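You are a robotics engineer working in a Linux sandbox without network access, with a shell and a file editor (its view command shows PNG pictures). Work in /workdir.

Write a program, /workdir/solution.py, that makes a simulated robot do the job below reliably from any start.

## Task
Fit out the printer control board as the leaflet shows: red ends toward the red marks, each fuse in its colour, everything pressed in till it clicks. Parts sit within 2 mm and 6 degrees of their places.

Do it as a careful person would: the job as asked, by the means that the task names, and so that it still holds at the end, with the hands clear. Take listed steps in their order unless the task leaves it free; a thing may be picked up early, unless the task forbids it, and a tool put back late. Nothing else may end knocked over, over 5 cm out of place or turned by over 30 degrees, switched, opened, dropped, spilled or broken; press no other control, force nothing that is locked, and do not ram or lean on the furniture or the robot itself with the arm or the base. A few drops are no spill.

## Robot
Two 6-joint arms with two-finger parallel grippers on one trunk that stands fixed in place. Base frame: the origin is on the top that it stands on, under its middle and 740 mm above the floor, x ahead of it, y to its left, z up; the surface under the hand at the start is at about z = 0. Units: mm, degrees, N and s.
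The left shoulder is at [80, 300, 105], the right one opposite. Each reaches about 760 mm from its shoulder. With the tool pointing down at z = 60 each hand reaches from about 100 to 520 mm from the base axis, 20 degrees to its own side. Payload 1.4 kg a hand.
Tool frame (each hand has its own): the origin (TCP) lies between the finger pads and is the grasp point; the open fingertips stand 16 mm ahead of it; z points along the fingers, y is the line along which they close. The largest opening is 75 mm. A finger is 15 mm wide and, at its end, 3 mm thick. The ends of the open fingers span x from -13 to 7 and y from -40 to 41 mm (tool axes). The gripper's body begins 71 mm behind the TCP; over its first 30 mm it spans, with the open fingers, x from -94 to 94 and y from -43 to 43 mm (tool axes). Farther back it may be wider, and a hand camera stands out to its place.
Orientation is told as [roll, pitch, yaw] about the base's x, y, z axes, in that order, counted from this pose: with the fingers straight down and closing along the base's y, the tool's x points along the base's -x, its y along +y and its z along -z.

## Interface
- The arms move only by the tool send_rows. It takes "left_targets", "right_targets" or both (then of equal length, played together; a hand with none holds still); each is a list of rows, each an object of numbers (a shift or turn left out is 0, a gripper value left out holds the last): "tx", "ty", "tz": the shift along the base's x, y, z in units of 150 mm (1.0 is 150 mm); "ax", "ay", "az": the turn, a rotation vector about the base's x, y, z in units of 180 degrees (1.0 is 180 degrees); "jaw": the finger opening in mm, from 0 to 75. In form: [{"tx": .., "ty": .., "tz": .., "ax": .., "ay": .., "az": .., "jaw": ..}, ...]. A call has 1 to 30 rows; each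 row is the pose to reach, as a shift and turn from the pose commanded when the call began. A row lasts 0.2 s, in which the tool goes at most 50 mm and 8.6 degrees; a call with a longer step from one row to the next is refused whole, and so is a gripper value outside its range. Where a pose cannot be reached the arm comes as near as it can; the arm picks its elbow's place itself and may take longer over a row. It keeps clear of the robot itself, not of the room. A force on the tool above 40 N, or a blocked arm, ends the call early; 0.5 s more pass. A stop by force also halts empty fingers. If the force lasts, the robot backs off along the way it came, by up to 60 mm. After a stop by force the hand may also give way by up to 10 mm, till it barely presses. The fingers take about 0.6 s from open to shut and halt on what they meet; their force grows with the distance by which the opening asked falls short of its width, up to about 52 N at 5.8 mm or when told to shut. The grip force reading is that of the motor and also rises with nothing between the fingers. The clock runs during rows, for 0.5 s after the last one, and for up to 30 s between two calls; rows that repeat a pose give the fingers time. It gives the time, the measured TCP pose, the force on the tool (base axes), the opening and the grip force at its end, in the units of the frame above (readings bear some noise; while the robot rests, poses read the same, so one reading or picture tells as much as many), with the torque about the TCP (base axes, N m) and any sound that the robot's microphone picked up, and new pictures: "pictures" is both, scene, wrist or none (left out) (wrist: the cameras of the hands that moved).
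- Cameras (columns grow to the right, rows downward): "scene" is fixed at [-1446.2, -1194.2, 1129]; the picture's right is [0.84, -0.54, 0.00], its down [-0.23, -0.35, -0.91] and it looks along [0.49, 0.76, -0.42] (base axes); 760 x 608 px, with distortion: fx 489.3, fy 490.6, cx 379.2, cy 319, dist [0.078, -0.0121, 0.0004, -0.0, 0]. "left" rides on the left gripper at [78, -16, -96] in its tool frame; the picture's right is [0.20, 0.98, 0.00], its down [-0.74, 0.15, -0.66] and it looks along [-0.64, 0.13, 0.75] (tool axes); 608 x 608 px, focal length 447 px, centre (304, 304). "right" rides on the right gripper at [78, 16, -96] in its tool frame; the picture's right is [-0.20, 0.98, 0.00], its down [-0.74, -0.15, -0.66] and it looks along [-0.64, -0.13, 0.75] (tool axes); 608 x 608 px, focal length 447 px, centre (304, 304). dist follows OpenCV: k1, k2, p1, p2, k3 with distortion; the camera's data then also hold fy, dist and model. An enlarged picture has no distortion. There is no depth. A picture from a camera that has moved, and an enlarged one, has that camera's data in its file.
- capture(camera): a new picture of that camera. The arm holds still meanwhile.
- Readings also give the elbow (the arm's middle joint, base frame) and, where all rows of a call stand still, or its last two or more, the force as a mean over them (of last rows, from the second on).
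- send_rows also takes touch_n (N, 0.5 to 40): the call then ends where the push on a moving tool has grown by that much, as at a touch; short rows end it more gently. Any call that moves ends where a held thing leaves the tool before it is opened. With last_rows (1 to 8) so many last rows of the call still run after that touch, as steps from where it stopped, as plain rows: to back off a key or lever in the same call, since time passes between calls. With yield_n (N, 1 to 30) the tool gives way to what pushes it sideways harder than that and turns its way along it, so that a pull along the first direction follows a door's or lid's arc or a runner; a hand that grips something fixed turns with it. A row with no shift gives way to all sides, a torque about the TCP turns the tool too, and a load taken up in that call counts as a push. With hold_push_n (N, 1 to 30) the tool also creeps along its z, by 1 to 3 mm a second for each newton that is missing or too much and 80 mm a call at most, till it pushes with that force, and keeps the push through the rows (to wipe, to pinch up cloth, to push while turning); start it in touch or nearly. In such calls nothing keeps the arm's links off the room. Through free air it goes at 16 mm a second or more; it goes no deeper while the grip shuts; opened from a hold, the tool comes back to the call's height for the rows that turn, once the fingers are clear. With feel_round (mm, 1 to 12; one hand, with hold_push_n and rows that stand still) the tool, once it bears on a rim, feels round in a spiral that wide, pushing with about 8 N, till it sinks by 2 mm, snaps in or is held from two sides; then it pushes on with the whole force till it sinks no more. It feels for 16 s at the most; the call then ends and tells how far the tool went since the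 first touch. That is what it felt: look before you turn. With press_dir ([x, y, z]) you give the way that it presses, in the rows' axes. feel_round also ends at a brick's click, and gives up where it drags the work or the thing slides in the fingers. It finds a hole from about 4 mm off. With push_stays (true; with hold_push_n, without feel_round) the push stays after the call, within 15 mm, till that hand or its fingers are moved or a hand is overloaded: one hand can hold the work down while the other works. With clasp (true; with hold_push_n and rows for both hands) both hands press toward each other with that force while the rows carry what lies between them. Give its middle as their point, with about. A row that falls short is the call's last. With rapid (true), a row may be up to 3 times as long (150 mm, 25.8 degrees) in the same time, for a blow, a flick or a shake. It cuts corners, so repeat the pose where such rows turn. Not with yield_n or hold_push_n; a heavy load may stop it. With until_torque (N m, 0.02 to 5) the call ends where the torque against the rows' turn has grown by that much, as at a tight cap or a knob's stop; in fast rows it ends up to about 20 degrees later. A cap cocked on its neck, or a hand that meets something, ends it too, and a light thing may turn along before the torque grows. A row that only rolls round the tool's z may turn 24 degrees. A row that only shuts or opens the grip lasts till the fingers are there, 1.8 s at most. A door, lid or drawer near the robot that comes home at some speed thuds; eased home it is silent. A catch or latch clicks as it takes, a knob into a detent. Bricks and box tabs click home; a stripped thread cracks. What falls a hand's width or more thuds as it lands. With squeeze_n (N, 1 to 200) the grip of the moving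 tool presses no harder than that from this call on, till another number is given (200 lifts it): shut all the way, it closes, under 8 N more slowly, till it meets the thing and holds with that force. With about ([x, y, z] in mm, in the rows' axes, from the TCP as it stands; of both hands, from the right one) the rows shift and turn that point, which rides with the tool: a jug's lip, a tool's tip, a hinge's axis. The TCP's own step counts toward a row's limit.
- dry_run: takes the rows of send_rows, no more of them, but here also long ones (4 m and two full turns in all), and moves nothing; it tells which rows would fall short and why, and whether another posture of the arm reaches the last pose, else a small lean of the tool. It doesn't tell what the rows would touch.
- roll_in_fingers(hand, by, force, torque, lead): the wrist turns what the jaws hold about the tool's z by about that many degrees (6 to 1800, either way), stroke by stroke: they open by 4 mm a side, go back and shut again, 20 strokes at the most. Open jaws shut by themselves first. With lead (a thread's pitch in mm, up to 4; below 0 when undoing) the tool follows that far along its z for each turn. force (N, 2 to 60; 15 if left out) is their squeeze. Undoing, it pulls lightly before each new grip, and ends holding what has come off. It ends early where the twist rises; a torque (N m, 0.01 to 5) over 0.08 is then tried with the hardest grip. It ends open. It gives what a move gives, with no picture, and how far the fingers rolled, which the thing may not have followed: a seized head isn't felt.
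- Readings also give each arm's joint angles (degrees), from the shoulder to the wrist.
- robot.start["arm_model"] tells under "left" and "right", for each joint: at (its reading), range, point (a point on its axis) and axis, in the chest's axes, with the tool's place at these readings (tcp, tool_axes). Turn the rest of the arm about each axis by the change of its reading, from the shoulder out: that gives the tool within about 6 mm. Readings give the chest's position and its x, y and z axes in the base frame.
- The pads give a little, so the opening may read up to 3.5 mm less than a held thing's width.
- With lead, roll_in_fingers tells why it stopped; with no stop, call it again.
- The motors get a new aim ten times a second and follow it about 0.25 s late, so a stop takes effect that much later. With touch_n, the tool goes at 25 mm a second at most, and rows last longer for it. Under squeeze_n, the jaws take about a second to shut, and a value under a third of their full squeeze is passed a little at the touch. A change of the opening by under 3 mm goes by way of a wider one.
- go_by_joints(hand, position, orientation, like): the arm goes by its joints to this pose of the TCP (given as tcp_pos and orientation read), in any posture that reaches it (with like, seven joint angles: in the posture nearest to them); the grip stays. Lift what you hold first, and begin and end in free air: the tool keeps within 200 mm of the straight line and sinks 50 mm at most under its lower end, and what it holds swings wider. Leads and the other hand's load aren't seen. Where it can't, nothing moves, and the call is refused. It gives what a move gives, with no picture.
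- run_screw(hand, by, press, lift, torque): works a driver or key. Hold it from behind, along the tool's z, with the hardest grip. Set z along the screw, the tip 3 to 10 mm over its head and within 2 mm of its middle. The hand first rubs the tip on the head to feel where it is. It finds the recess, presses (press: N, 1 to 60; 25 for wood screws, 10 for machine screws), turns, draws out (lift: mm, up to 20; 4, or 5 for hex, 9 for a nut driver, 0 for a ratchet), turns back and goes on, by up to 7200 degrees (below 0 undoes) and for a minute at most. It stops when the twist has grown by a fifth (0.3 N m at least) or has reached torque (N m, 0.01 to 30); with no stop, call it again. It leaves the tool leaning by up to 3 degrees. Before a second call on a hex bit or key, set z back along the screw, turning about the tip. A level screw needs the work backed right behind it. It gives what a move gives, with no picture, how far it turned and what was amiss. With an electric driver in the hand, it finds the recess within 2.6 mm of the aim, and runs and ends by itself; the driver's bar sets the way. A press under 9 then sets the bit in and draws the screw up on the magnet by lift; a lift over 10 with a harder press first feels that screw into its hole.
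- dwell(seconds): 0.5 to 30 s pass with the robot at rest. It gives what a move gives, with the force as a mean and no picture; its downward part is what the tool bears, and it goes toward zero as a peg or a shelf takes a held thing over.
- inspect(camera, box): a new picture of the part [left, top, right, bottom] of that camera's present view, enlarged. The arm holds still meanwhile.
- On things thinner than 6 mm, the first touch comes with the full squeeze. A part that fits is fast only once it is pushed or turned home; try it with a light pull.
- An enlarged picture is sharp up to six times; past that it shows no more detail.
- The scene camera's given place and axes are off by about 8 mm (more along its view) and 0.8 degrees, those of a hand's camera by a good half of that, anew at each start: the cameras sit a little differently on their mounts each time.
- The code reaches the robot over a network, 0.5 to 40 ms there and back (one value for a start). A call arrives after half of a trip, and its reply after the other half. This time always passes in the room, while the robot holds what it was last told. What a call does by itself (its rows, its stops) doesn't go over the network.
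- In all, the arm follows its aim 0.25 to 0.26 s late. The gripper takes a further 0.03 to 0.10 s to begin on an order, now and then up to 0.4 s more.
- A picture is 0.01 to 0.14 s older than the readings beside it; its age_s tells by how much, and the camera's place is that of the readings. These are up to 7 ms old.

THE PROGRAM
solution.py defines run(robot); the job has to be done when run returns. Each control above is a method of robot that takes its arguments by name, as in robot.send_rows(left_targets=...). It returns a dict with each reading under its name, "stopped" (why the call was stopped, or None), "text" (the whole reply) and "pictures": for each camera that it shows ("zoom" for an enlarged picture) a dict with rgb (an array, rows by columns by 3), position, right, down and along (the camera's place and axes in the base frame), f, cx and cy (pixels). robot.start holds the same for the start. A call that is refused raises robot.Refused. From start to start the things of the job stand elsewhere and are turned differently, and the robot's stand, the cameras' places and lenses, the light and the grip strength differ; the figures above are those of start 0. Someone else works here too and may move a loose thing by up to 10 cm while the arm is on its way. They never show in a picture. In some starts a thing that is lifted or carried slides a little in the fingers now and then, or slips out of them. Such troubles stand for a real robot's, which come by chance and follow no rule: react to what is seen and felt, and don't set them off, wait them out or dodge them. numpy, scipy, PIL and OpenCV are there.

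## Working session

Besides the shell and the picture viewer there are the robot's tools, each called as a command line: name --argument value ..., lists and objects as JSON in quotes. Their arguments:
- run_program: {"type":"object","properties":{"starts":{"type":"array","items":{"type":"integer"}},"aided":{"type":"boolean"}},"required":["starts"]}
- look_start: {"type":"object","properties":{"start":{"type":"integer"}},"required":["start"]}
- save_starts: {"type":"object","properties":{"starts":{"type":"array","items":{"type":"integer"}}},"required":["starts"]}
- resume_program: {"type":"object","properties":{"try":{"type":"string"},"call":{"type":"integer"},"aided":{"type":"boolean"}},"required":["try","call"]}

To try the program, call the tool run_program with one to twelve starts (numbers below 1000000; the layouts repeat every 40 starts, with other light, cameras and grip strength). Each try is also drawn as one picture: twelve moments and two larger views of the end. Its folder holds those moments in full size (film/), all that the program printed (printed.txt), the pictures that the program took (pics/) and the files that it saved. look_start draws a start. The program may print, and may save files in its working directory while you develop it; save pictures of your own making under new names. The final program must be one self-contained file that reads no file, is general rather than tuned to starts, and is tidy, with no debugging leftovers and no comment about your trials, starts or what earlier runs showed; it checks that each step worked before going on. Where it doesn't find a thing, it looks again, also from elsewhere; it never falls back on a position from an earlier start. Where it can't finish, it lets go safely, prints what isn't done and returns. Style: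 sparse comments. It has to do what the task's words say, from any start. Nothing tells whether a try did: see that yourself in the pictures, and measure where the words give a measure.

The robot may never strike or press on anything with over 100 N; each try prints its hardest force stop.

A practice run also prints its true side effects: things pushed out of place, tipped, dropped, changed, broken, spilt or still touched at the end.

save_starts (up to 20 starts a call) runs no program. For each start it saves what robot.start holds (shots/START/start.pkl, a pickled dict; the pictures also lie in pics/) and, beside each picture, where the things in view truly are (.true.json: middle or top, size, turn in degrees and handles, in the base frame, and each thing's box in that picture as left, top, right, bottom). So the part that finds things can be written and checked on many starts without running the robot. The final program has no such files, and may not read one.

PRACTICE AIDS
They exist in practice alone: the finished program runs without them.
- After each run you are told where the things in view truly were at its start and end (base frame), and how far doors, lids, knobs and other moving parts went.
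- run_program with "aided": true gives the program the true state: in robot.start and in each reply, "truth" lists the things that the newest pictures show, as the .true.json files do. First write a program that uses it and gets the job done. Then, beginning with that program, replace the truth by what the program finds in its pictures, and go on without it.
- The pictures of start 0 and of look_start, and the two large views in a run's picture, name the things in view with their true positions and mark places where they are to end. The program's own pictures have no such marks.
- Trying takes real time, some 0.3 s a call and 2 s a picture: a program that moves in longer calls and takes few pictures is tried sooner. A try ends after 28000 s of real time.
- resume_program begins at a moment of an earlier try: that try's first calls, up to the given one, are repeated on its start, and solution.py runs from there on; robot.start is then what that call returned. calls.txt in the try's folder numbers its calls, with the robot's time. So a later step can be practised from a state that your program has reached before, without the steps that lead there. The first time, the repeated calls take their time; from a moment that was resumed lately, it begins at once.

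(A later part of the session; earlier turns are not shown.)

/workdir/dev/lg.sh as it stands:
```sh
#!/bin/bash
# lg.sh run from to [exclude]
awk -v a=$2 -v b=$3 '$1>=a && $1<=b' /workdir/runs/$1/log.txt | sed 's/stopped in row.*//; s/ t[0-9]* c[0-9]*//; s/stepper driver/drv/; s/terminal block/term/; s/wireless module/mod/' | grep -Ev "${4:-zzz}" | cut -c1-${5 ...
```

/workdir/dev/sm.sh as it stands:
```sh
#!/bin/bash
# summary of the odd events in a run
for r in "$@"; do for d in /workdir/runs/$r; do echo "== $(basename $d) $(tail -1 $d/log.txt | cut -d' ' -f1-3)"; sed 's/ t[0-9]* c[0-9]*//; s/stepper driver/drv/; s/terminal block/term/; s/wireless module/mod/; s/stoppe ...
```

View /tmp/m.png

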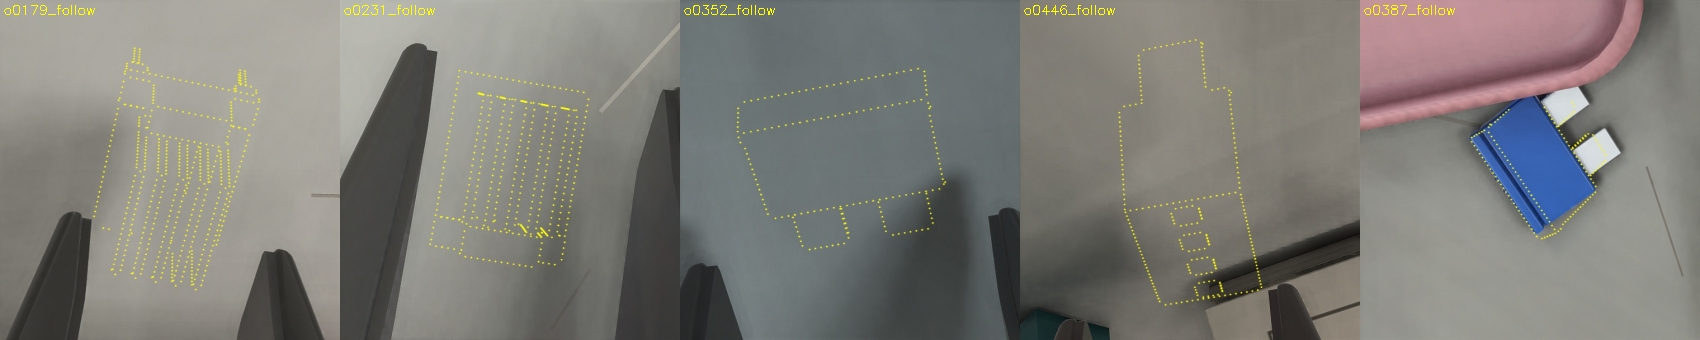

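run_program --starts '[282,283,284,293,297,303,304,308,313,319,280,287]'

```text
start 282: the program ran to its end; ended at 787 s after 579 calls; force stops 0; side effects: none; picture: runs/046_start282/film.png
truly, at the start (base frame, mm): control board middle [344.0, 47.0, 25.0], turned 5.0 degrees; stepper driver middle [508.0, 344.0, 11.0], turned 94.0 degrees; stepper driver middle [505.0, 261.0, 11.0], turned -174.0 degrees; wireless module middle [126.0, -158.0, 7.0], turned 21.0 degrees; fan bridge middle [265.0, -442.0, 25.0], turned 65.0 degrees; fuse tray middle [295.0, -268.0, 7.0], turned -88.0 degrees; driver tray middle [253.0, 344.0, 7.0], turned -99.0 degrees; control board leaflet middle [572.0, -15.0, 133.0], turned -91.0 degrees; label feeder middle [269.0, -710.0, 38.0], turned -90.0 degrees; shipping label middle [236.0, -710.0, 75.0], turned -90.0 degrees
truly, at the end (base frame, mm): control board middle [344.0, 46.0, 25.0], turned 5.0 degrees; stepper driver middle [375.0, 71.0, 53.0], turned 5.0 degrees; stepper driver middle [408.0, 74.0, 53.0], turned 5.0 degrees; stepper driver middle [342.0, 68.0, 53.0], turned 5.0 degrees; terminal block middle [377.0, 19.0, 52.0], turned 5.0 degrees; wireless module middle [420.0, 27.0, 49.0], turned 5.0 degrees; fan bridge middle [342.0, 68.0, 62.0], turned -175.0 degrees; driver tray middle [253.0, 344.0, 7.0], turned -99.0 degrees; fuse tray middle [295.0, -268.0, 7.0], turned -88.0 degrees; shipping label middle [236.0, -710.0, 75.0], turned -90.0 degrees; label feeder middle [269.0, -710.0, 38.0], turned -90.0 degrees; cable clip packet middle [98.0, -675.0, 13.0], turned -86.0 degrees; printed pulley middle [-2.0, -680.0, 13.0], turned -90.0 degrees; cloth tray middle [338.0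, 725.0, 13.0], turned -90.0 degrees; green wiping cloth middle [56.0, 732.0, 23.0], its own corners [[17.0, 837.0, 2.0], [21.0, 749.0, 1.0], [121.0, 653.0, 1.0], [28.0, 778.0, 24.0]], 18% lying open; printed house middle [98.0, -770.0, 20.0], turned -96.0 degrees
truly, parts that move: white carton left wall turns from 90 (shut) to 0 (open) degrees: 2 at the start, 2 to 2 on the way, 2 at the end; white carton left top flap turns from 90 (shut) to 0 (open) degrees: 0 at the start, 0 to 0 on the way, 0 at the end
All parts are fitted.

start 283: the program ran to its end; ended at 720 s after 541 calls; force stops 0; side effects: none; picture: runs/046_start283/film.png
truly, at the start (base frame, mm): control board middle [244.0, -56.0, 25.0], turned -35.0 degrees; stepper driver middle [424.0, 357.0, 17.0], turned 97.0 degrees; stepper driver middle [345.0, 354.0, 17.0], turned -91.0 degrees; red fuse middle [394.0, -247.0, 8.0], turned -2.0 degrees; terminal block middle [399.0, -112.0, 12.0], turned 109.0 degrees; terminal block middle [402.0, -168.0, 12.0], turned -139.0 degrees; fan bridge middle [389.0, -478.0, 25.0], turned -114.0 degrees; driver tray middle [364.0, 225.0, 7.0], turned -91.0 degrees; fuse tray middle [365.0, -376.0, 7.0], turned -95.0 degrees; control board leaflet middle [616.0, -22.0, 133.0], turned -91.0 degrees; cloth tray middle [388.0, 675.0, 13.0], turned -90.0 degrees
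truly, at the end (base frame, mm): control board middle [244.0, -55.0, 25.0], turned -36.0 degrees; stepper driver middle [230.0, -18.0, 53.0], turned -36.0 degrees; stepper driver middle [257.0, -37.0, 53.0], turned -36.0 degrees; stepper driver middle [203.0, 1.0, 53.0], turned -36.0 degrees; stepper driver middle [284.0, -57.0, 53.0], turned -36.0 degrees; stepper driver middle [310.0, -76.0, 53.0], turned -36.0 degrees; red fuse middle [165.0, -32.0, 51.0], turned -36.0 degrees; blue fuse middle [191.0, -50.0, 51.0], turned 144.0 degrees; terminal block middle [220.0, -75.0, 52.0], turned -35.0 degrees; terminal block middle [252.0, -98.0, 52.0], turned -35.0 degrees; wireless module middle [289.0, -120.0, 48.0], turned -36.0 degrees; fan bridge middle [257.0, -37.0, 62.0], turned 144.0 degrees; fuse tray middle [365.0, -376.0, 7.0], turned -95.0 degrees; driver tray middle [364.0, 225.0, 7.0], turned -91.0 degrees; green wiping cloth middle [106.0, 682.0, 23.0], its own corners [[67.0, 787.0, 2.0], [71.0, 699.0, 1.0], [171.0, 603.0, 1.0], [78.0, 728.0, 24.0]], 18% lying open; cable clip packet middle [148.0, -725.0, 13.0], turned -86.0 degrees
truly, parts that move: white carton left bottom flap turns from 90 (shut) to 0 (open) degrees: 0 at the start, 0 to 0 on the way, 0 at the end; white carton front bottom flap turns from 90 (shut) to 0 (open) degrees: 0 at the start, 0 to 0 on the way, 0 at the end
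All parts are fitted.

start 284: the program ran to its end; ended at 822 s after 580 calls; force stops 0; side effects: none; picture: runs/046_start284/film.png
truly, at the start (base frame, mm): control board middle [283.0, 160.0, 25.0], turned -14.0 degrees; stepper driver middle [442.0, 370.0, 17.0], turned 88.0 degrees; stepper driver middle [433.0, 268.0, 11.0], turned -110.0 degrees; stepper driver middle [459.0, 197.0, 11.0], turned -102.0 degrees; wireless module middle [186.0, -84.0, 11.0], turned -111.0 degrees; fan bridge middle [364.0, -172.0, 28.0], turned -91.0 degrees; fuse tray middle [314.0, -171.0, 7.0], turned -91.0 degrees; driver tray middle [348.0, 455.0, 7.0], turned -90.0 degrees; control board leaflet middle [624.0, 172.0, 133.0], turned -89.0 degrees; label feeder middle [319.0, -560.0, 38.0], turned -90.0 degrees; shipping label middle [286.0, -560.0, 75.0], turned -90.0 degrees; cable clip packet middle [148.0, -525.0, 13.0], turned -86.0 degrees; printed house middle [148.0, -620.0, 20.0], turned -96.0 degrees; printed pulley middle [48.0, -530.0, 13.0], turned -90.0 degrees
truly, at the end (base frame, mm): control board middle [283.0, 160.0, 25.0], turned -14.0 degrees; stepper driver middle [352.0, 165.0, 53.0], turned -14.0 degrees; blue fuse middle [231.0, 146.0, 51.0], turned 165.0 degrees; terminal block middle [267.0, 133.0, 52.0], turned -15.0 degrees; terminal block middle [305.0, 123.0, 52.0], turned 166.0 degrees; wireless module middle [348.0, 117.0, 48.0], turned -14.0 degrees; fan bridge middle [288.0, 182.0, 62.0], turned -14.0 degrees; shipping label middle [286.0, -560.0, 75.0], turned -90.0 degrees; cable clip packet middle [148.0, -525.0, 13.0], turned -86.0 degrees; label feeder middle [319.0, -560.0, 38.0], turned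 -90.0 degrees; driver tray middle [348.0, 455.0, 7.0], turned -90.0 degrees; printed pulley middle [48.0, -530.0, 13.0], turned -90.0 degrees; printed house middle [148.0, -620.0, 20.0], turned -96.0 degrees; fuse tray middle [314.0, -171.0, 7.0], turned -91.0 degrees; printed cube middle [48.0, -620.0, 18.0], turned -82.0 degrees; white carton left top flap middle [224.0, -765.0, 9.0], turned to 0.0 degrees (shut 90.0, open 0.0)
truly, parts that move: white carton left top flap turns from 90 (shut) to 0 (open) degrees: 0 at the start, 0 to 0 on the way, 0 at the end; white carton left wall turns from 90 (shut) to 0 (open) degrees: 2 at the start, 2 to 2 on the way, 2 at the end; white carton front top flap turns from 90 (shut) to 0 (open) degrees: 0 at the start, 0 to 0 on the way, 0 at the end; white carton left bottom flap turns from 90 (shut) to 0 (open) degrees: 0 at the start, 0 to 0 on the way, 0 at the end
All parts are fitted.

start 293: the program ran to its end; ended at 755 s after 535 calls; force stops 0; side effects: none; picture: runs/046_start293/film.png
truly, at the start (base frame, mm): control board middle [238.0, -6.0, 25.0], turned -33.0 degrees; stepper driver middle [548.0, 354.0, 11.0], turned 145.0 degrees; stepper driver middle [372.0, 318.0, 17.0], turned -173.0 degrees; stepper driver middle [340.0, 392.0, 17.0], turned 2.0 degrees; terminal block middle [257.0, -289.0, 18.0], turned 100.0 degrees; wireless module middle [504.0, -227.0, 7.0], turned 114.0 degrees; fan bridge middle [367.0, -375.0, 25.0], turned -91.0 degrees; driver tray middle [356.0, 286.0, 7.0], turned -95.0 degrees; fuse tray middle [348.0, -285.0, 7.0], turned -90.0 degrees; control board leaflet middle [611.0, 57.0, 133.0], turned -91.0 degrees; label feeder middle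 [319.0, -710.0, 38.0], turned -90.0 degrees; shipping label middle [286.0, -710.0, 75.0], turned -90.0 degrees; cloth tray middle [388.0, 725.0, 13.0], turned -90.0 degrees
truly, at the end (base frame, mm): control board middle [238.0, -5.0, 25.0], turned -33.0 degrees; stepper driver middle [223.0, 31.0, 53.0], turned -33.0 degrees; stepper driver middle [195.0, 49.0, 53.0], turned -33.0 degrees; stepper driver middle [306.0, -23.0, 53.0], turned -33.0 degrees; stepper driver middle [278.0, -5.0, 53.0], turned -33.0 degrees; red fuse middle [158.0, 15.0, 51.0], turned 148.0 degrees; blue fuse middle [185.0, -2.0, 51.0], turned -33.0 degrees; terminal block middle [248.0, -47.0, 52.0], turned 147.0 degrees; wireless module middle [286.0, -67.0, 48.0], turned -33.0 degrees; fan bridge middle [251.0, 13.0, 62.0], turned 147.0 degrees; driver tray middle [356.0, 286.0, 7.0], turned -95.0 degrees; fuse tray middle [348.0, -285.0, 7.0], turned -90.0 degrees; shipping label middle [286.0, -710.0, 75.0], turned -90.0 degrees; cable clip packet middle [148.0, -675.0, 13.0], turned -86.0 degrees; label feeder middle [319.0, -710.0, 38.0], turned -90.0 degrees; printed pulley middle [48.0, -680.0, 13.0], turned -90.0 degrees
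truly, parts that move: white carton left wall turns from 90 (shut) to 0 (open) degrees: 2 at the start, 2 to 2 on the way, 2 at the end; white carton left top flap turns from 90 (shut) to 0 (open) degrees: 0 at the start, 0 to 0 on the way, 0 at the end; white carton left bottom flap turns from 90 (shut) to 0 (open) degrees: 0 at the start, 0 to 0 on the way, 0 at the end
All parts are fitted.

start 297: the program ran to its end; ended at 961 s after 594 calls; force stops 0; side effects: none; picture: runs/046_start297/film.png
truly, at the start (base frame, mm): control board middle [380.0, -133.0, 25.0], turned 42.0 degrees; stepper driver middle [205.0, 177.0, 11.0], turned -178.0 degrees; stepper driver middle [374.0, 197.0, 17.0], turned 134.0 degrees; stepper driver middle [292.0, 44.0, 17.0], turned -139.0 degrees; stepper driver middle [321.0, 141.0, 17.0], turned -177.0 degrees; stepper driver middle [576.0, 185.0, 11.0], turned 174.0 degrees; red fuse middle [173.0, -453.0, 2.0], turned 171.0 degrees; blue fuse middle [379.0, -390.0, 8.0], turned 28.0 degrees; terminal block middle [498.0, -353.0, 12.0], turned 75.0 degrees; terminal block middle [113.0, -597.0, 12.0], turned 71.0 degrees; wireless module middle [312.0, -576.0, 12.0], turned 76.0 degrees; fan bridge middle [459.0, -562.0, 22.0], turned -120.0 degrees; fuse tray middle [348.0, -435.0, 7.0], turned -90.0 degrees; driver tray middle [348.0, 155.0, 7.0], turned -90.0 degrees; control board leaflet middle [625.0, -132.0, 133.0], turned -92.0 degrees; cloth tray middle [388.0, 575.0, 13.0], turned -90.0 degrees
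truly, at the end (base frame, mm): control board middle [380.0, -133.0, 25.0], turned 42.0 degrees; stepper driver middle [340.0, -138.0, 53.0], turned 42.0 degrees; stepper driver middle [316.0, -160.0, 53.0], turned 42.0 degrees; stepper driver middle [414.0, -72.0, 53.0], turned 42.0 degrees; red fuse middle [340.0, -205.0, 51.0], turned 42.0 degrees; blue fuse middle [363.0, -184.0, 51.0], turned 41.0 degrees; terminal block middle [394.0, -160.0, 52.0], turned -138.0 degrees; terminal block middle [423.0, -135.0, 52.0], turned -138.0 degrees; wireless module middle [452.0, -103.0, 48.0], turned 42.0 degrees; fan bridge middle [365.0, -116.0, 62.0], turned -139.0 degrees; fuse tray middle [348.0, -435.0, 7.0], turned -90.0 degrees; cloth tray middle [388.0, 575.0, 13.0], turned -90.0 degrees; driver tray middle [348.0, 155.0, 7.0], turned -90.0 degrees
All parts are fitted.

start 303: the program ran to its end; ended at 762 s after 526 calls; force stops 0; side effects: none; picture: runs/046_start303/film.png
truly, at the start (base frame, mm): control board middle [318.0, 60.0, 25.0], turned -90.0 degrees; stepper driver middle [498.0, 356.0, 11.0], turned 114.0 degrees; terminal block middle [439.0, -60.0, 7.0], turned -20.0 degrees; wireless module middle [507.0, -223.0, 7.0], turned -173.0 degrees; fan bridge middle [271.0, -263.0, 25.0], turned -7.0 degrees; fuse tray middle [331.0, -241.0, 7.0], turned -86.0 degrees; driver tray middle [319.0, 393.0, 7.0], turned -78.0 degrees; control board leaflet middle [630.0, 122.0, 133.0], turned -91.0 degrees; label feeder middle [319.0, -660.0, 38.0], turned -90.0 degrees; shipping label middle [286.0, -660.0, 75.0], turned -90.0 degrees; cable clip packet middle [148.0, -625.0, 13.0], turned -86.0 degrees
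truly, at the end (base frame, mm): control board middle [318.0, 60.0, 25.0], turned -90.0 degrees; stepper driver middle [340.0, 93.0, 53.0], turned -90.0 degrees; stepper driver middle [340.0, -6.0, 53.0], turned -90.0 degrees; stepper driver middle [340.0, 60.0, 53.0], turned -90.0 degrees; stepper driver middle [340.0, 27.0, 53.0], turned -90.0 degrees; terminal block middle [288.0, 68.0, 52.0], turned -91.0 degrees; terminal block middle [288.0, 29.0, 52.0], turned 89.0 degrees; wireless module middle [292.0, -14.0, 49.0], turned -90.0 degrees; fan bridge middle [340.0, 60.0, 62.0], turned 90.0 degrees; driver tray middle [319.0, 393.0, 7.0], turned -78.0 degrees; fuse tray middle [331.0, -241.0, 7.0], turned -86.0 degrees; shipping label middle [286.0, -660.0, 75.0], turned -90.0 degrees; cable clip packet middle [148.0, -625.0, 13.0], turned -86.0 degrees; label feeder middle [319.0, -660.0, 38.0], turned -90.0 degrees; printed pulley middle [48.0, -630.0, 13.0], turned -90.0 degrees; printed house middle [148.0, -720.0, 20.0], turned -96.0 degrees
All parts are fitted.

start 304: the program ran to its end; ended at 765 s after 541 calls; force stops 0; side effects: none; picture: runs/046_start304/film.png
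truly, at the start (base frame, mm): control board middle [214.0, 120.0, 25.0], turned 172.0 degrees; stepper driver middle [368.0, 159.0, 11.0], turned 150.0 degrees; stepper driver middle [393.0, 357.0, 17.0], turned -28.0 degrees; stepper driver middle [523.0, 401.0, 11.0], turned 36.0 degrees; blue fuse middle [466.0, -209.0, 10.0], turned -175.0 degrees; terminal block middle [196.0, -119.0, 12.0], turned 133.0 degrees; wireless module middle [324.0, -309.0, 13.0], turned 73.0 degrees; fan bridge middle [375.0, -95.0, 25.0], turned 107.0 degrees; fuse tray middle [348.0, -235.0, 7.0], turned -90.0 degrees; driver tray middle [339.0, 388.0, 7.0], turned -90.0 degrees; control board leaflet middle [612.0, 124.0, 133.0], turned -91.0 degrees; label feeder middle [319.0, -660.0, 38.0], turned -90.0 degrees; shipping label middle [286.0, -660.0, 75.0], turned -90.0 degrees; cable clip packet middle [148.0, -625.0, 13.0], turned -86.0 degrees
truly, at the end (base frame, mm): control board middle [214.0, 118.0, 25.0], turned 171.0 degrees; stepper driver middle [178.0, 102.0, 53.0], turned 171.0 degrees; stepper driver middle [145.0, 107.0, 53.0], turned 171.0 degrees; terminal block middle [188.0, 153.0, 52.0], turned 171.0 degrees; wireless module middle [145.0, 155.0, 48.0], turned 171.0 degrees; fan bridge middle [211.0, 96.0, 62.0], turned 171.0 degrees; driver tray middle [339.0, 388.0, 7.0], turned -90.0 degrees; shipping label middle [286.0, -660.0, 75.0], turned -90.0 degrees; fuse tray middle [348.0, -235.0, 7.0], turned -90.0 degrees; cable clip packet middle [148.0, -625.0, 13.0], turned -86.0 degrees; label feeder middle [319.0, -660.0, 38.0], turned -90.0 degrees; printed pulley middle [48.0, -630.0, 13.0], turned -90.0 degrees; printed house middle [148.0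, -720.0, 20.0], turned -96.0 degrees; printed cube middle [48.0, -720.0, 18.0], turned -82.0 degrees; green wiping cloth middle [106.0, 782.0, 23.0], its own corners [[67.0, 887.0, 2.0], [71.0, 799.0, 1.0], [171.0, 703.0, 1.0], [78.0, 828.0, 24.0]], 18% lying open
truly, parts that move: white carton left wall turns from 90 (shut) to 0 (open) degrees: 2 at the start, 2 to 2 on the way, 2 at the end; white carton left top flap turns from 90 (shut) to 0 (open) degrees: 0 at the start, 0 to 0 on the way, 0 at the end
All parts are fitted.

start 308: the program ran to its end; ended at 804 s after 587 calls; force stops 0; side effects: none; picture: runs/046_start308/film.png
truly, at the start (base frame, mm): control board middle [371.0, 99.0, 25.0], turned -177.0 degrees; stepper driver middle [426.0, 271.0, 17.0], turned -68.0 degrees; stepper driver middle [410.0, 329.0, 17.0], turned -78.0 degrees; stepper driver middle [372.0, 316.0, 17.0], turned -83.0 degrees; stepper driver middle [420.0, 409.0, 17.0], turned 104.0 degrees; red fuse middle [468.0, -157.0, 2.0], turned 93.0 degrees; terminal block middle [346.0, -365.0, 18.0], turned -119.0 degrees; terminal block middle [342.0, -247.0, 18.0], turned -108.0 degrees; wireless module middle [147.0, -182.0, 7.0], turned -74.0 degrees; fan bridge middle [313.0, -102.0, 25.0], turned 169.0 degrees; driver tray middle [350.0, 368.0, 7.0], turned -89.0 degrees; fuse tray middle [348.0, -235.0, 7.0], turned -90.0 degrees; control board leaflet middle [619.0, 144.0, 133.0], turned -86.0 degrees; label feeder middle [319.0, -660.0, 38.0], turned -90.0 degrees; shipping label middle [286.0, -660.0, 75.0], turned -90.0 degrees; cable clip packet middle [148.0, -625.0, 13.0], turned -86.0 degrees
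truly, at the end (base frame, mm): control board middle [370.0, 99.0, 25.0], turned -177.0 degrees; stepper driver middle [339.0, 75.0, 53.0], turned -177.0 degrees; stepper driver middle [306.0, 73.0, 53.0], turned -177.0 degrees; red fuse middle [447.0, 130.0, 51.0], turned 3.0 degrees; blue fuse middle [415.0, 130.0, 51.0], turned 3.0 degrees; terminal block middle [377.0, 130.0, 52.0], turned 3.0 degrees; terminal block middle [338.0, 127.0, 52.0], turned -176.0 degrees; wireless module middle [295.0, 121.0, 48.0], turned -176.0 degrees; fan bridge middle [372.0, 77.0, 62.0], turned -177.0 degrees; driver tray middle [350.0, 368.0, 7.0], turned -89.0 degrees; shipping label middle [286.0, -660.0, 75.0], turned -90.0 degrees; cable clip packet middle [148.0, -625.0, 13.0], turned -86.0 degrees; fuse tray middle [348.0, -235.0, 7.0], turned -90.0 degrees; label feeder middle [319.0, -660.0, 38.0], turned -90.0 degrees; printed pulley middle [48.0, -630.0, 13.0], turned -90.0 degrees; printed house middle [148.0, -720.0, 20.0], turned -96.0 degrees
truly, parts that move: white carton left wall turns from 90 (shut) to 0 (open) degrees: 2 at the start, 2 to 2 on the way, 2 at the end
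All parts are fitted.

start 313: the program ran to its end; ended at 699 s after 539 calls; force stops 0; side effects: none; picture: runs/046_start313/film.png
truly, at the start (base frame, mm): control board middle [333.0, 52.0, 25.0], turned -89.0 degrees; stepper driver middle [330.0, 394.0, 17.0], turned -169.0 degrees; stepper driver middle [430.0, 26.0, 11.0], turned -105.0 degrees; stepper driver middle [451.0, 187.0, 11.0], turned -172.0 degrees; stepper driver middle [237.0, 94.0, 11.0], turned 89.0 degrees; red fuse middle [434.0, -95.0, 12.0], turned 90.0 degrees; terminal block middle [280.0, -208.0, 18.0], turned 167.0 degrees; terminal block middle [155.0, -221.0, 12.0], turned -21.0 degrees; wireless module middle [209.0, -75.0, 7.0], turned 35.0 degrees; fan bridge middle [450.0, -313.0, 25.0], turned 155.0 degrees; fuse tray middle [360.0, -232.0, 7.0], turned -90.0 degrees; driver tray middle [340.0, 388.0, 7.0], turned -85.0 degrees; control board leaflet middle [618.0, 60.0, 133.0], turned -90.0 degrees; label feeder middle [319.0, -660.0, 38.0], turned -90.0 degrees; shipping label middle [286.0, -660.0, 75.0], turned -90.0 degrees; cable clip packet middle [148.0, -625.0, 13.0], turned -86.0 degrees
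truly, at the end (base frame, mm): control board middle [333.0, 52.0, 25.0], turned -89.0 degrees; stepper driver middle [356.0, 20.0, 53.0], turned -89.0 degrees; stepper driver middle [356.0, -13.0, 53.0], turned -89.0 degrees; stepper driver middle [355.0, 53.0, 53.0], turned -89.0 degrees; red fuse middle [305.0, 130.0, 51.0], turned 91.0 degrees; blue fuse middle [305.0, 98.0, 51.0], turned -88.0 degrees; terminal block middle [304.0, 21.0, 52.0], turned -88.0 degrees; terminal block middle [303.0, 60.0, 52.0], turned -89.0 degrees; wireless module middle [308.0, -22.0, 48.0], turned -89.0 degrees; fan bridge middle [355.0, 53.0, 62.0], turned -89.0 degrees; driver tray middle [340.0, 388.0, 7.0], turned -85.0 degrees; shipping label middle [286.0, -660.0, 75.0], turned -90.0 degrees; cable clip packet middle [148.0, -625.0, 13.0], turned -86.0 degrees; fuse tray middle [360.0, -232.0, 7.0], turned -90.0 degrees; label feeder middle [319.0, -660.0, 38.0], turned -90.0 degrees; printed pulley middle [48.0, -630.0, 13.0], turned -90.0 degrees
truly, parts that move: white carton left top flap turns from 90 (shut) to 0 (open) degrees: 0 at the start, 0 to 0 on the way, 0 at the end
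All parts are fitted.

start 319: the program ran to its end; ended at 839 s after 618 calls; force stops 0; side effects: none; picture: runs/046_start319/film.png
truly, at the start (base frame, mm): control board middle [318.0, 159.0, 25.0], turned -93.0 degrees; stepper driver middle [204.0, 188.0, 11.0], turned -175.0 degrees; terminal block middle [381.0, -345.0, 12.0], turned -116.0 degrees; terminal block middle [177.0, 65.0, 12.0], turned 38.0 degrees; wireless module middle [541.0, -73.0, 7.0], turned -35.0 degrees; fan bridge middle [342.0, -87.0, 25.0], turned 94.0 degrees; fuse tray middle [335.0, -148.0, 7.0], turned -87.0 degrees; driver tray middle [333.0, 493.0, 7.0], turned -96.0 degrees; control board leaflet middle [622.0, 201.0, 133.0], turned -90.0 degrees; label feeder middle [319.0, -560.0, 38.0], turned -90.0 degrees; shipping label middle [286.0, -560.0, 75.0], turned -90.0 degrees; cable clip packet middle [148.0, -525.0, 13.0], turned -86.0 degrees; printed house middle [148.0, -620.0, 20.0], turned -96.0 degrees; printed pulley middle [48.0, -530.0, 13.0], turned -90.0 degrees
truly, at the end (base frame, mm): control board middle [311.0, 156.0, 25.0], turned -95.0 degrees; stepper driver middle [327.0, 88.0, 53.0], turned -95.0 degrees; stepper driver middle [335.0, 187.0, 53.0], turned -95.0 degrees; blue fuse middle [288.0, 204.0, 51.0], turned -95.0 degrees; terminal block middle [278.0, 127.0, 52.0], turned 85.0 degrees; terminal block middle [281.0, 166.0, 52.0], turned -95.0 degrees; wireless module middle [278.0, 84.0, 48.0], turned -95.0 degrees; fan bridge middle [332.0, 154.0, 62.0], turned 85.0 degrees; shipping label middle [286.0, -560.0, 75.0], turned -90.0 degrees; cable clip packet middle [148.0, -525.0, 13.0], turned -86.0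 degrees; driver tray middle [333.0, 493.0, 7.0], turned -96.0 degrees; label feeder middle [319.0, -560.0, 38.0], turned -90.0 degrees; printed pulley middle [48.0, -530.0, 13.0], turned -90.0 degrees; printed house middle [148.0, -620.0, 20.0], turned -96.0 degrees; fuse tray middle [335.0, -148.0, 7.0], turned -87.0 degrees; printed cube middle [48.0, -620.0, 18.0], turned -82.0 degrees
truly, parts that move: white carton left top flap turns from 90 (shut) to 0 (open) degrees: 0 at the start, 0 to 0 on the way, 0 at the end; white carton left wall turns from 90 (shut) to 0 (open) degrees: 2 at the start, 2 to 2 on the way, 2 at the end
All parts are fitted.

start 280: the program ran to its end; ended at 638 s after 459 calls; force stops 0; side effects: none; picture: runs/046_start280/film.png
truly, at the start (base frame, mm): control board middle [347.0, 66.0, 25.0], turned -2.0 degrees; stepper driver middle [407.0, 178.0, 11.0], turned -31.0 degrees; stepper driver middle [461.0, 245.0, 17.0], turned 98.0 degrees; stepper driver middle [401.0, 357.0, 17.0], turned 124.0 degrees; terminal block middle [272.0, -81.0, 12.0], turned 158.0 degrees; terminal block middle [272.0, -240.0, 18.0], turned -31.0 degrees; fan bridge middle [418.0, -288.0, 25.0], turned -127.0 degrees; driver tray middle [368.0, 338.0, 7.0], turned -91.0 degrees; fuse tray middle [346.0, -257.0, 7.0], turned -85.0 degrees; control board leaflet middle [616.0, 105.0, 133.0], turned -95.0 degrees; label feeder middle [319.0, -660.0, 38.0], turned -90.0 degrees; shipping label middle [286.0, -660.0, 75.0], turned -90.0 degrees; cable clip packet middle [148.0, -625.0, 13.0], turned -86.0 degrees
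truly, at the end (base frame, mm): control board middle [347.0, 67.0, 25.0], turned -2.0 degrees; stepper driver middle [348.0, 89.0, 53.0], turned -2.0 degrees; stepper driver middle [381.0, 87.0, 53.0], turned -2.0 degrees; stepper driver middle [414.0, 86.0, 53.0], turned -2.0 degrees; terminal block middle [338.0, 37.0, 52.0], turned 178.0 degrees; terminal block middle [377.0, 35.0, 52.0], turned -2.0 degrees; wireless module middle [420.0, 38.0, 48.0], turned -2.0 degrees; fan bridge middle [348.0, 89.0, 62.0], turned 178.0 degrees; driver tray middle [368.0, 338.0, 7.0], turned -91.0 degrees; fuse tray middle [346.0, -257.0, 7.0], turned -85.0 degrees; shipping label middle [286.0, -660.0, 75.0], turned -90.0 degrees; cable clip packet middle [148.0, -625.0, 13.0], turned -86.0 degrees; label feeder middle [319.0, -660.0, 38.0], turned -90.0 degrees; printed pulley middle [48.0, -630.0, 13.0], turned -90.0 degrees; printed house middle [148.0, -720.0, 20.0], turned -96.0 degrees; printed cube middle [48.0, -720.0, 18.0], turned -82.0 degrees
truly, parts that move: white carton left wall turns from 90 (shut) to 0 (open) degrees: 2 at the start, 2 to 2 on the way, 2 at the end
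All parts are fitted.

start 287: the program ran to its end; ended at 747 s after 532 calls; force stops 0; side effects: none; picture: runs/046_start287/film.png
truly, at the start (base frame, mm): control board middle [254.0, -161.0, 25.0], turned -156.0 degrees; stepper driver middle [413.0, 121.0, 17.0], turned -178.0 degrees; stepper driver middle [265.0, 174.0, 17.0], turned -174.0 degrees; stepper driver middle [430.0, 210.0, 17.0], turned 113.0 degrees; stepper driver middle [176.0, 14.0, 11.0], turned 139.0 degrees; stepper driver middle [254.0, 65.0, 17.0], turned -158.0 degrees; red fuse middle [470.0, -118.0, 2.0], turned -100.0 degrees; blue fuse middle [344.0, -305.0, 2.0], turned -93.0 degrees; terminal block middle [437.0, -164.0, 12.0], turned 19.0 degrees; terminal block middle [476.0, -255.0, 12.0], turned 57.0 degrees; wireless module middle [323.0, -562.0, 13.0], turned 47.0 degrees; fan bridge middle [235.0, -438.0, 25.0], turned -178.0 degrees; driver tray middle [348.0, 155.0, 7.0], turned -90.0 degrees; fuse tray middle [337.0, -460.0, 7.0], turned -89.0 degrees; control board leaflet middle [607.0, -216.0, 133.0], turned -88.0 degrees; cloth tray middle [388.0, 575.0, 13.0], turned -90.0 degrees
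truly, at the end (base frame, mm): control board middle [253.0, -160.0, 25.0], turned -156.0 degrees; stepper driver middle [292.0, -167.0, 53.0], turned -156.0 degrees; stepper driver middle [262.0, -180.0, 53.0], turned -156.0 degrees; stepper driver middle [202.0, -207.0, 53.0], turned -156.0 degrees; stepper driver middle [323.0, -153.0, 53.0], turned -156.0 degrees; stepper driver middle [232.0, -194.0, 53.0], turned -156.0 degrees; red fuse middle [314.0, -104.0, 51.0], turned -156.0 degrees; blue fuse middle [284.0, -117.0, 51.0], turned 24.0 degrees; terminal block middle [248.0, -129.0, 52.0], turned 24.0 degrees; terminal block middle [213.0, -145.0, 52.0], turned 24.0 degrees; wireless module middle [175.0, -166.0, 48.0], turned -156.0 degrees; fan bridge middle [262.0, -180.0, 62.0], turned -156.0 degrees; fuse tray middle [337.0, -460.0, 7.0], turned -89.0 degrees; cloth tray middle [388.0, 575.0, 13.0], turned -90.0 degrees; driver tray middle [348.0, 155.0, 7.0], turned -90.0 degrees
All parts are fitted.
```

```bash
cd /workdir; mkdir -p dev/bak/src046; cp src/*.py dev/bak/src046/; N=30 W=150 dev/sm.sh '046_*'; cat > dev/ends.py <<'E'
import sys,glob,cv2,numpy as np
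ims=[]
for d in sorted(glob.glob('/workdir/runs/'+sys.argv[1])):
    F=sorted(glob.glob(d+'/pics/*.png'),key=lambda f:int(f.split('/')[-1].split('_')[0]))
    im=cv2.resize(cv2.imread(F[-1])[:420],(480,332)); cv2.putText(im,d[-8:],(5,20),0,0.6,(0,255,255),2); ims.append(im)
while len(ims)%4: ims.append(0*ims[0])
cv2.imwrite('/tmp/m.png',np.vstack([np.hstack(ims[i:i+4]) for i in range(0,len(ims),4)]))
E
python3 dev/ends.py '046_*'; for d in runs/046_*; do echo $d $(grep -c 'heard: snap' $d/log.txt) $(grep -c 'heard: pop' $d/log.txt); done
```

```text
== 046_start280 458 t634 c101
== 046_start282 578 t783 c118
377 DRAG red fuse [ 386.3 -137.9 8.7] right [ 0. 0. -1.] 0.00 [ -4.2 -23.6 0. ]
387 dragged [ -2.6 -25. 1.7] 0.00 [-0.3 -0.1 2.3]
== 046_start283 540 t714 c108
202 SETBACK the drv is no longer as it was 
350 DRAG red fuse [ 391.9 -241.9 8.6] right [ 0. 0. -1.] 0.00 [ -4.2 -23.6 0. ]
359 dragged [ -2.9 -20.6 2.1] 0.00 [3.7 1.5 3.2]
== 046_start284 579 t819 c122
228 DRAG drv [613.7 430.3 11.2] left [ 0.5 -0.5 -0.7] 25.43 [-12. 20.8 0. ]
239 dragged [-12.1 20.3 0.7] 25.10 [-5.1 -3.8 -0.1]
459 SETBACK the mod is no longer as it was 
== 046_start287 531 t744 c109
383 SETBACK the other hand didn't get the red fuse 
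== 046_start293 534 t749 c112
332 DRAG red fuse [ 218.5 -235.7 2.6] right [-0. -0.2 -1. ] 0.00 [-25. 43.3 0. ]
343 dragged [-25.4 40.1 -0.6] 0.10 [-0.6 -3.7 3.1]
== 046_start297 593 t957 c167
180 SETBACK the drv is no longer as it was 
281 SETBACK the fingers didn't get round the part (None r: 
404 way 2 6.38
== 046_start303 525 t757 c111
258 DRAG blue fuse [ 421. -133.1 8.2] right [ 0. 0. -1.] 0.00 [-24. 0. 0.]
271 dragged [-23.3 0.8 3.1] 0.10 [3.2 0. 3.3]
== 046_start304 540 t758 c113
260 DRAG blue fuse [ 458.2 -220.6 9.8] right [ 0. 0. -1.] 14.65 [24. 0. 0.]
272 dragged [25.7 -1.2 2.7] 14.20 [-3.5 -1.2 -0.9]
412 SETBACK the term is no longer as it was 
== 046_start308 586 t800 c117
120 SETBACK the drv is no longer as it was 
334 DRAG red fuse [ 467.5 -151.9 2.8] right [ 0. 0. -1.] 0.00 [24. 0. 0.]
347 dragged [22. -1.5 1.8] 0.00 [-7.1 -2.5 3.1]
541 ! () r:it sank and bears again, or is held from two sides; the commanded pose is now the measured one
== 046_start313 538 t694 c105
== 046_start319 617 t834 c116
510 SETBACK the mod has slipped out 
543 SETBACK the board is no longer where it was 
runs/046_start280 11 0
runs/046_start282 11 0
runs/046_start283 11 0
runs/046_start284 11 0
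runs/046_start287 11 0
runs/046_start293 11 0
runs/046_start297 11 0
runs/046_start303 11 0
runs/046_start304 11 0
runs/046_start308 11 0
runs/046_start313 11 0
runs/046_start319 11 0
```

View /tmp/m.png

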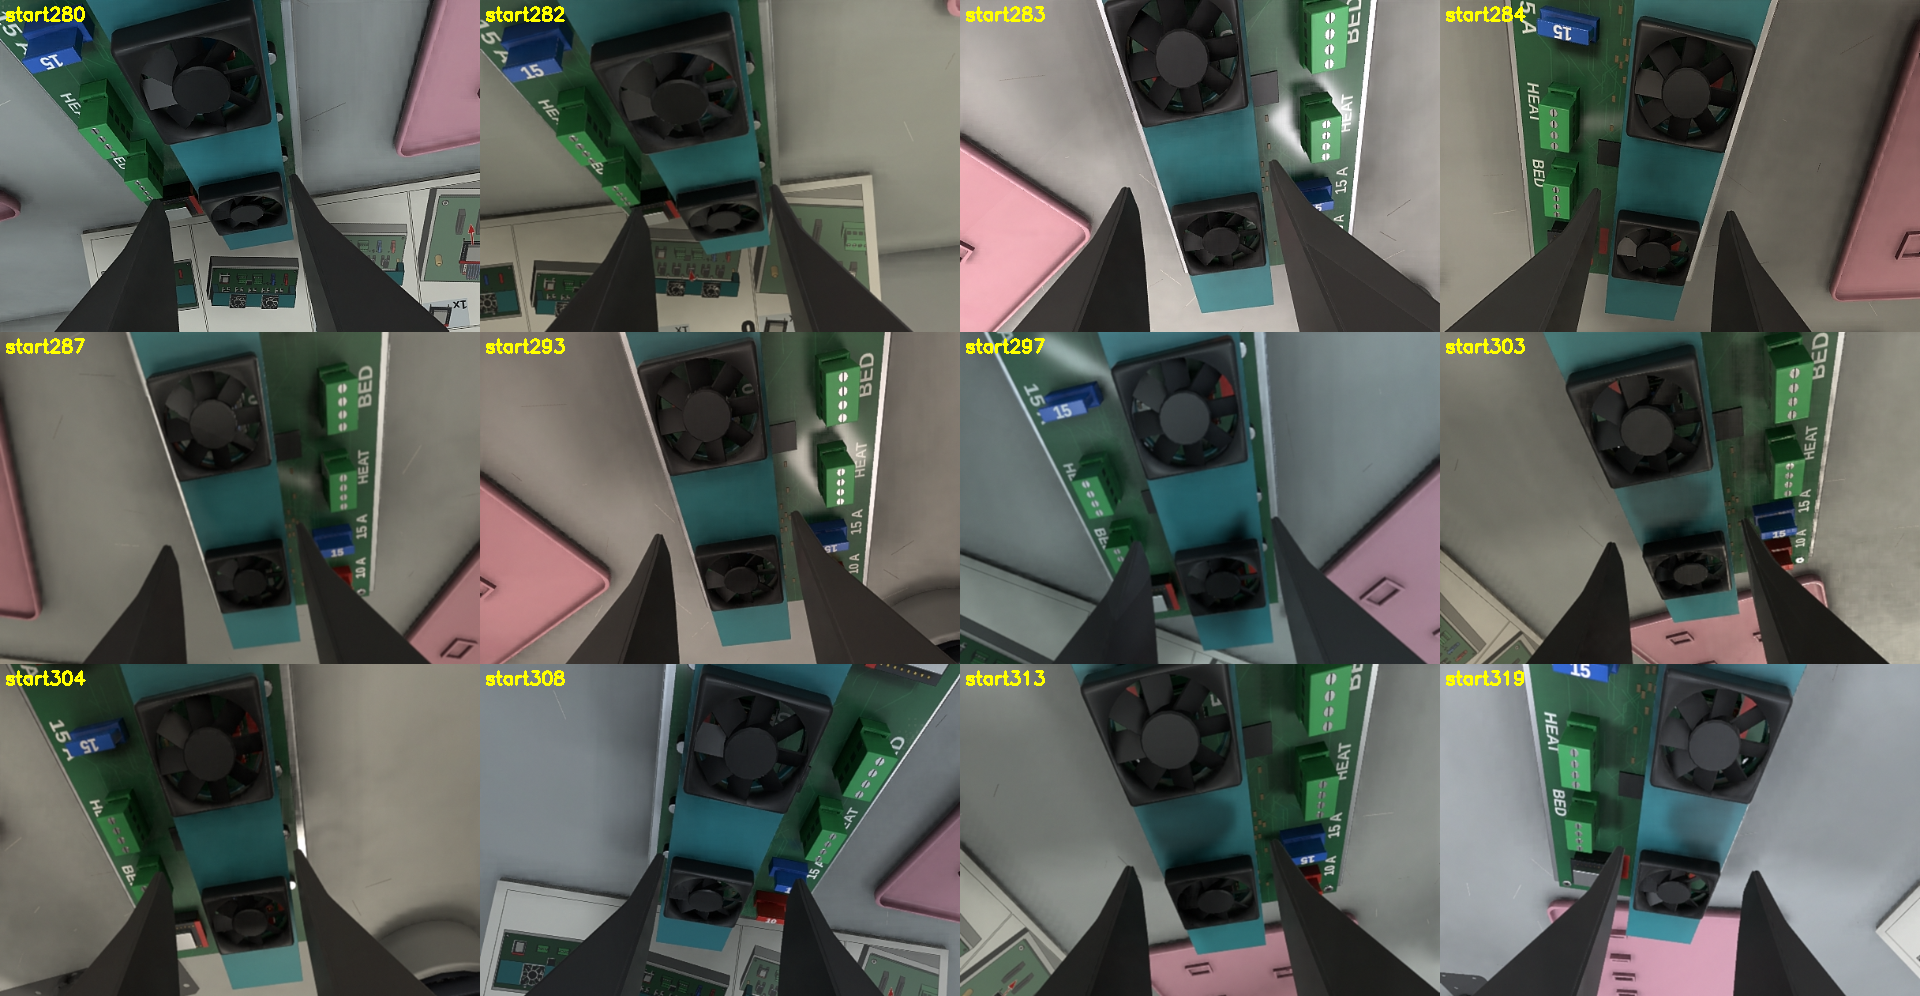

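```bash
cd /workdir; for a in "046_start319 496 590" "046_start297 272 300" "046_start287 366 400" "046_start308 520 560"; do echo "== $a"; dev/lg.sh $a 'tray|candid|identified.*None|let go|recogn' 130; done
```

```text
== 046_start319 496 590
498 hold mod 12.10 [ 1. -0.2 -0.8 0.8 0.1 -0.6] 0.82
498 STEP seat right 1.06 [ 74. -26. 41.1]
500 hold mod 12.10 [-0.1 -0. -0. -0.4 -0. -0.1] 0.90
501 board [ 1.9 3.2 2.4 -0.2 0.3 -0. ] 0.90
504 hold mod 12.10 [ 0.2 0.1 -0.4 0.1 0.1 0. ] 0.89
504 board [ 0.5 0.4 -1.5 0. -0.1 -0.1] 0.89
505 aim [-0.2 -0.2 0.3 -0.3 -0.2 -0.1]
506 pushed  [-1.1 1.1 3.4] [-1.6 -4.4 -1.5]
507 felt  [-0.2 1. -0.9] [-1.2 3.4 10.8]
510 SETBACK the mod has slipped out (None None)
515 board [-1.6 -0.4 -1. -0.7 0.2 -0.2] 0.87
524 identified [287.7 81.2 53.6] (mod [0. 0.3 1. ] -94.95 0.91)
527 PICK mod [287.7 81.2 53.6] left 1 27.00 0.32 [ 0.3 -0. -1. ]
530 follow mod [ 1.4 0. -0.8 0.3 0.5 -0.1] 0.73 0.77 0.67
532 follow mod [ 0.1 -0.3 -0.1 0.3 -0.1 0.2] 0.73 0.71 0.69
535 follow mod [ 0.7 -0.3 -0.2 -0.3 -0.2 -0.2] 0.75 0.63 0.71
535 down [ 1.6 0.1 -0.2] None
537 grasp mod 25.80 27.00 [-0.2 0.3 0.9 -0. 0.1 0.3]
540 hold mod 25.80 [ 0.7 -0.2 -0.8 -0.4 0.4 0.1] 0.93
540 STEP seat left 0.00 [ 74. -26. 41.1]
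542 hold mod 25.70 [-0. 0. -0. 0.5 0.1 0.1] 0.85
543 board [ 2.8 -6.2 0.7 -0.4 -0.2 -1.9] 0.55
543 SETBACK the board is no longer where it was (None None)
547 board [ 5.8 -5.6 -2.8 -0.8 -0. -2. ] 0.88
548 hold mod 25.70 [ 0.1 0. -0.1 -0.3 -0.5 -0. ] 0.97
548 STEP seat left 3.77 [ 74. -26. 41.1]
551 hold mod 25.70 [-0. 0. 0.1 0.4 0.5 0. ] 0.88
552 board [ 1.1 1. 1.2 -0.5 -0.3 0.3] 0.94
555 hold mod 25.70 [-0.9 0.3 1. 0.8 -0.8 0.2] 0.73
555 board [ 0.2 -0. -0.3 0.1 0. 0.1] 0.94
558 aim [ 0.3 0.4 0.5 -0. -0. 0.1]
559 pushed  [-0. 0.3 5.3] [-3.6 3.8 -3.9]
562 hold mod 25.70 [-0.2 0. 0.3 -0.1 -0.2 -0.1] 0.66
562 board [ 0.5 -0.6 0.7 -0. 0. -0.2] 0.95
566 aim [ 1. 0.2 -0.3 -0. -0. 0.2]
567 pushed  [-0.4 1. 6. ] [-3.4 3.9 -1.4]
570 hold mod 25.70 [-0. 0. 0. -0.1 -0.1 -0.1] 0.62
570 board [ 0.6 -0.3 -0.2 -0.1 -0.1 -0. ] 0.95
574 aim [ 1.1 -1. -0.1 0.1 0.3 -0. ]
575 pushed  [-0.5 2.1 6.1] [-2.4 2.5 -2.4]
576 ! (heard: snap) 
576 felt click [0.2 2.9 2.8] [-0.6 0.8 2.6]
577 home [0.3 3.1 1.8] [-2.6 -0.3 11.4]
582 board [-0.3 0. -0.3 0.2 -0. -0. ] 0.93
582 confirm [-0.1 0.1 -0.4 0. 0.3 -0.1] 0.72
582 PICK fan bridge [331. -96.5 32.2] left 2 44 0.07 [-0. -0.2 -1. ]
584 follow fan bridge [-2.5 -3.6 -3.9 -0.8 0.6 -0.1] 0.91 0.67 0.91
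586 follow fan bridge [-0.2 -0.5 0.5 -0.1 0.1 0. ] 0.91 0.62 0.91
== 046_start297 272 300
273 board [-0.9 -1.2 0.8 -0.5 0. -0.2] 0.91
273 confirm [-0. -0.2 0.3 0. -0.3 0.2] 0.75
273 PICK drv [210.4 174.6 11.1] right 5 10.30 0.06 [-0. 0.2 -1. ]
275 follow drv [ 0.1 0.1 2.8 -0.6 0.2 0.7] 0.94 0.62 0.94
277 follow drv [ 1.9 0. 0.1 -0.1 0.1 0.2] 0.96 0.59 0.96
281 SETBACK the fingers didn't get round the part (None 
285 board [ 1.6 0.2 -0.6 -0.1 -0.1 0.1] 0.89
293 identified [211. 173.8 11.1] (drv [ 0. -0. 1.] -179.43 0.86)
293 PICK drv [211. 173.8 11.1] right 37 18.40 0.78 [-0. 0. -1.]
295 follow drv [ 2.4 -0.6 3.4 -0.6 -0.5 -0.1] 0.82 0.71 0.82
297 follow drv [-1.9 1.3 -0.5 0.1 -0.3 -0.3] 0.92 0.74 0.92
== 046_start287 366 400
367 follow red fuse [-0.9 -0.1 0. -0.1 -0.5 0. ] 0.93 0.80 0.93
370 follow red fuse [0.5 1.2 1. 0. 0.1 0. ] 0.92 0.80 0.92
370 down [-0.1 1.3 -2. ] 
371 grasp red fuse 17.90 19.10 [-1.2 1.3 -1.8 0.1 0.2 0.2]
374 hold red fuse 17.90 [ 0.4 -0. 0.6 0.3 0.4 -0.4] 0.86
374 STEP pass right 8.49 24
374 meeting 2 0 [205.4 122.7 90. ]
377 hold red fuse 17.90 [ 0.1 0.1 0. 0.2 1.6 -0.1] 0.86
378 follow red fuse [ 1.9 -6.6 -8. -0.7 -0.7 0.3] 0.76 0.60 0.71
381 follow red fuse [ 1.1 0.4 -0.5 0. 0. -0.2] 0.35 0.18 0.34
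383 SETBACK the other hand didn't get the red fuse (None None)
387 board [-2.4 1.1 -1.5 0.2 -0.1 0.1] 0.83
388 hold red fuse 17.90 [ 0. -0. -0.1 -0.1 -0.8 0. ] 0.85
388 STEP pass right 14.31 24
388 meeting 1 0 [252.1 111.8 81.3]
392 hold red fuse 17.90 [ 0.1 0.1 -0. 0. 1. -0. ] 0.86
393 follow red fuse [ 5. 2.1 0.1 -1.1 -0.7 0.7] 0.74 0.50 0.69
396 follow red fuse [-0.4 1.8 -1.1 0.3 0.8 0.3] 0.63 0.41 0.60
400 grasp red fuse 4.00 5.00 [ 0.2 1.1 0.3 -0.4 0.1 0.1]
== 046_start308 520 560
520 hold mod 25.80 [-0.2 -0.1 0.2 0.1 -0.2 0.2] 0.95
521 board [ 0.1 -1. -0.2 -0.6 -0.2 0.3] 0.94
524 hold mod 25.80 [-0.1 -0. 0.2 -0.2 -0.1 0. ] 0.91
524 board [-1.4 1.5 -0.3 0. -0. -0.1] 0.84
527 aim [ 0.4 0.4 0.9 -0.2 0.2 0.1]
528 pushed  [-0.7 0.3 8.8] [1.3 3.8 1.2]
531 hold mod 25.80 [-0.1 -0. 0.1 0.1 -0.1 0. ] 0.88
531 board [ 0.3 0.1 1. -0. 0.1 -0.1] 0.89
534 aim [-0.1 -0.4 -0.1 0.2 -0.1 -0.2]
535 pushed  [0.2 0.2 7.6] [-2.8 -7.7 -2.2]
538 hold mod 25.80 [ 0.1 0. -0.1 -0. 0. -0. ] 0.91
538 board [ 0.7 -0.5 -0.3 -0. -0. 0.1] 0.88
539 aim [-0.2 -0.1 -0.9 0.2 0. 0. ]
540 pushed  [-0.8 -0.8 5.6] [-3.3 -6.3 -1.9]
541 ! () 
541 felt  [-3.3 1.6 -4.6] [3.6 4. 7. ]
544 hold mod 25.80 [-0.1 -0. 0.1 -0. -0.2 0.1] 0.91
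544 board [ 0.9 -0.8 -0.3 -0. -0. 0.1] 0.91
548 aim [-0.1 0.9 0.6 -0. -0.2 -0.1]
549 pushed  [ 0.3 -0.4 3.5] [-4.7 -7.7 -2.5]
550 ! (heard: snap) 
550 felt click [ 0.9 -1. -0.5] [-2.2 -3.2 0.3]
551 home [ 0.4 -1. -2.3] [-0.5 0.6 13.4]
556 board [-0. -0.2 0.8 0.2 0.1 -0. ] 0.92
556 confirm [ 0.2 -0.1 -0.3 -1.6 0.9 0. ] 0.66
556 PICK fan bridge [ 309.8 -100.9 31.3] left 2 44 0.06 [ 0.2 -0.1 -1. ]
559 follow fan bridge [-2.4 -3.8 -4.4 -0.7 0.1 0.2] 0.95 0.71 0.95
```

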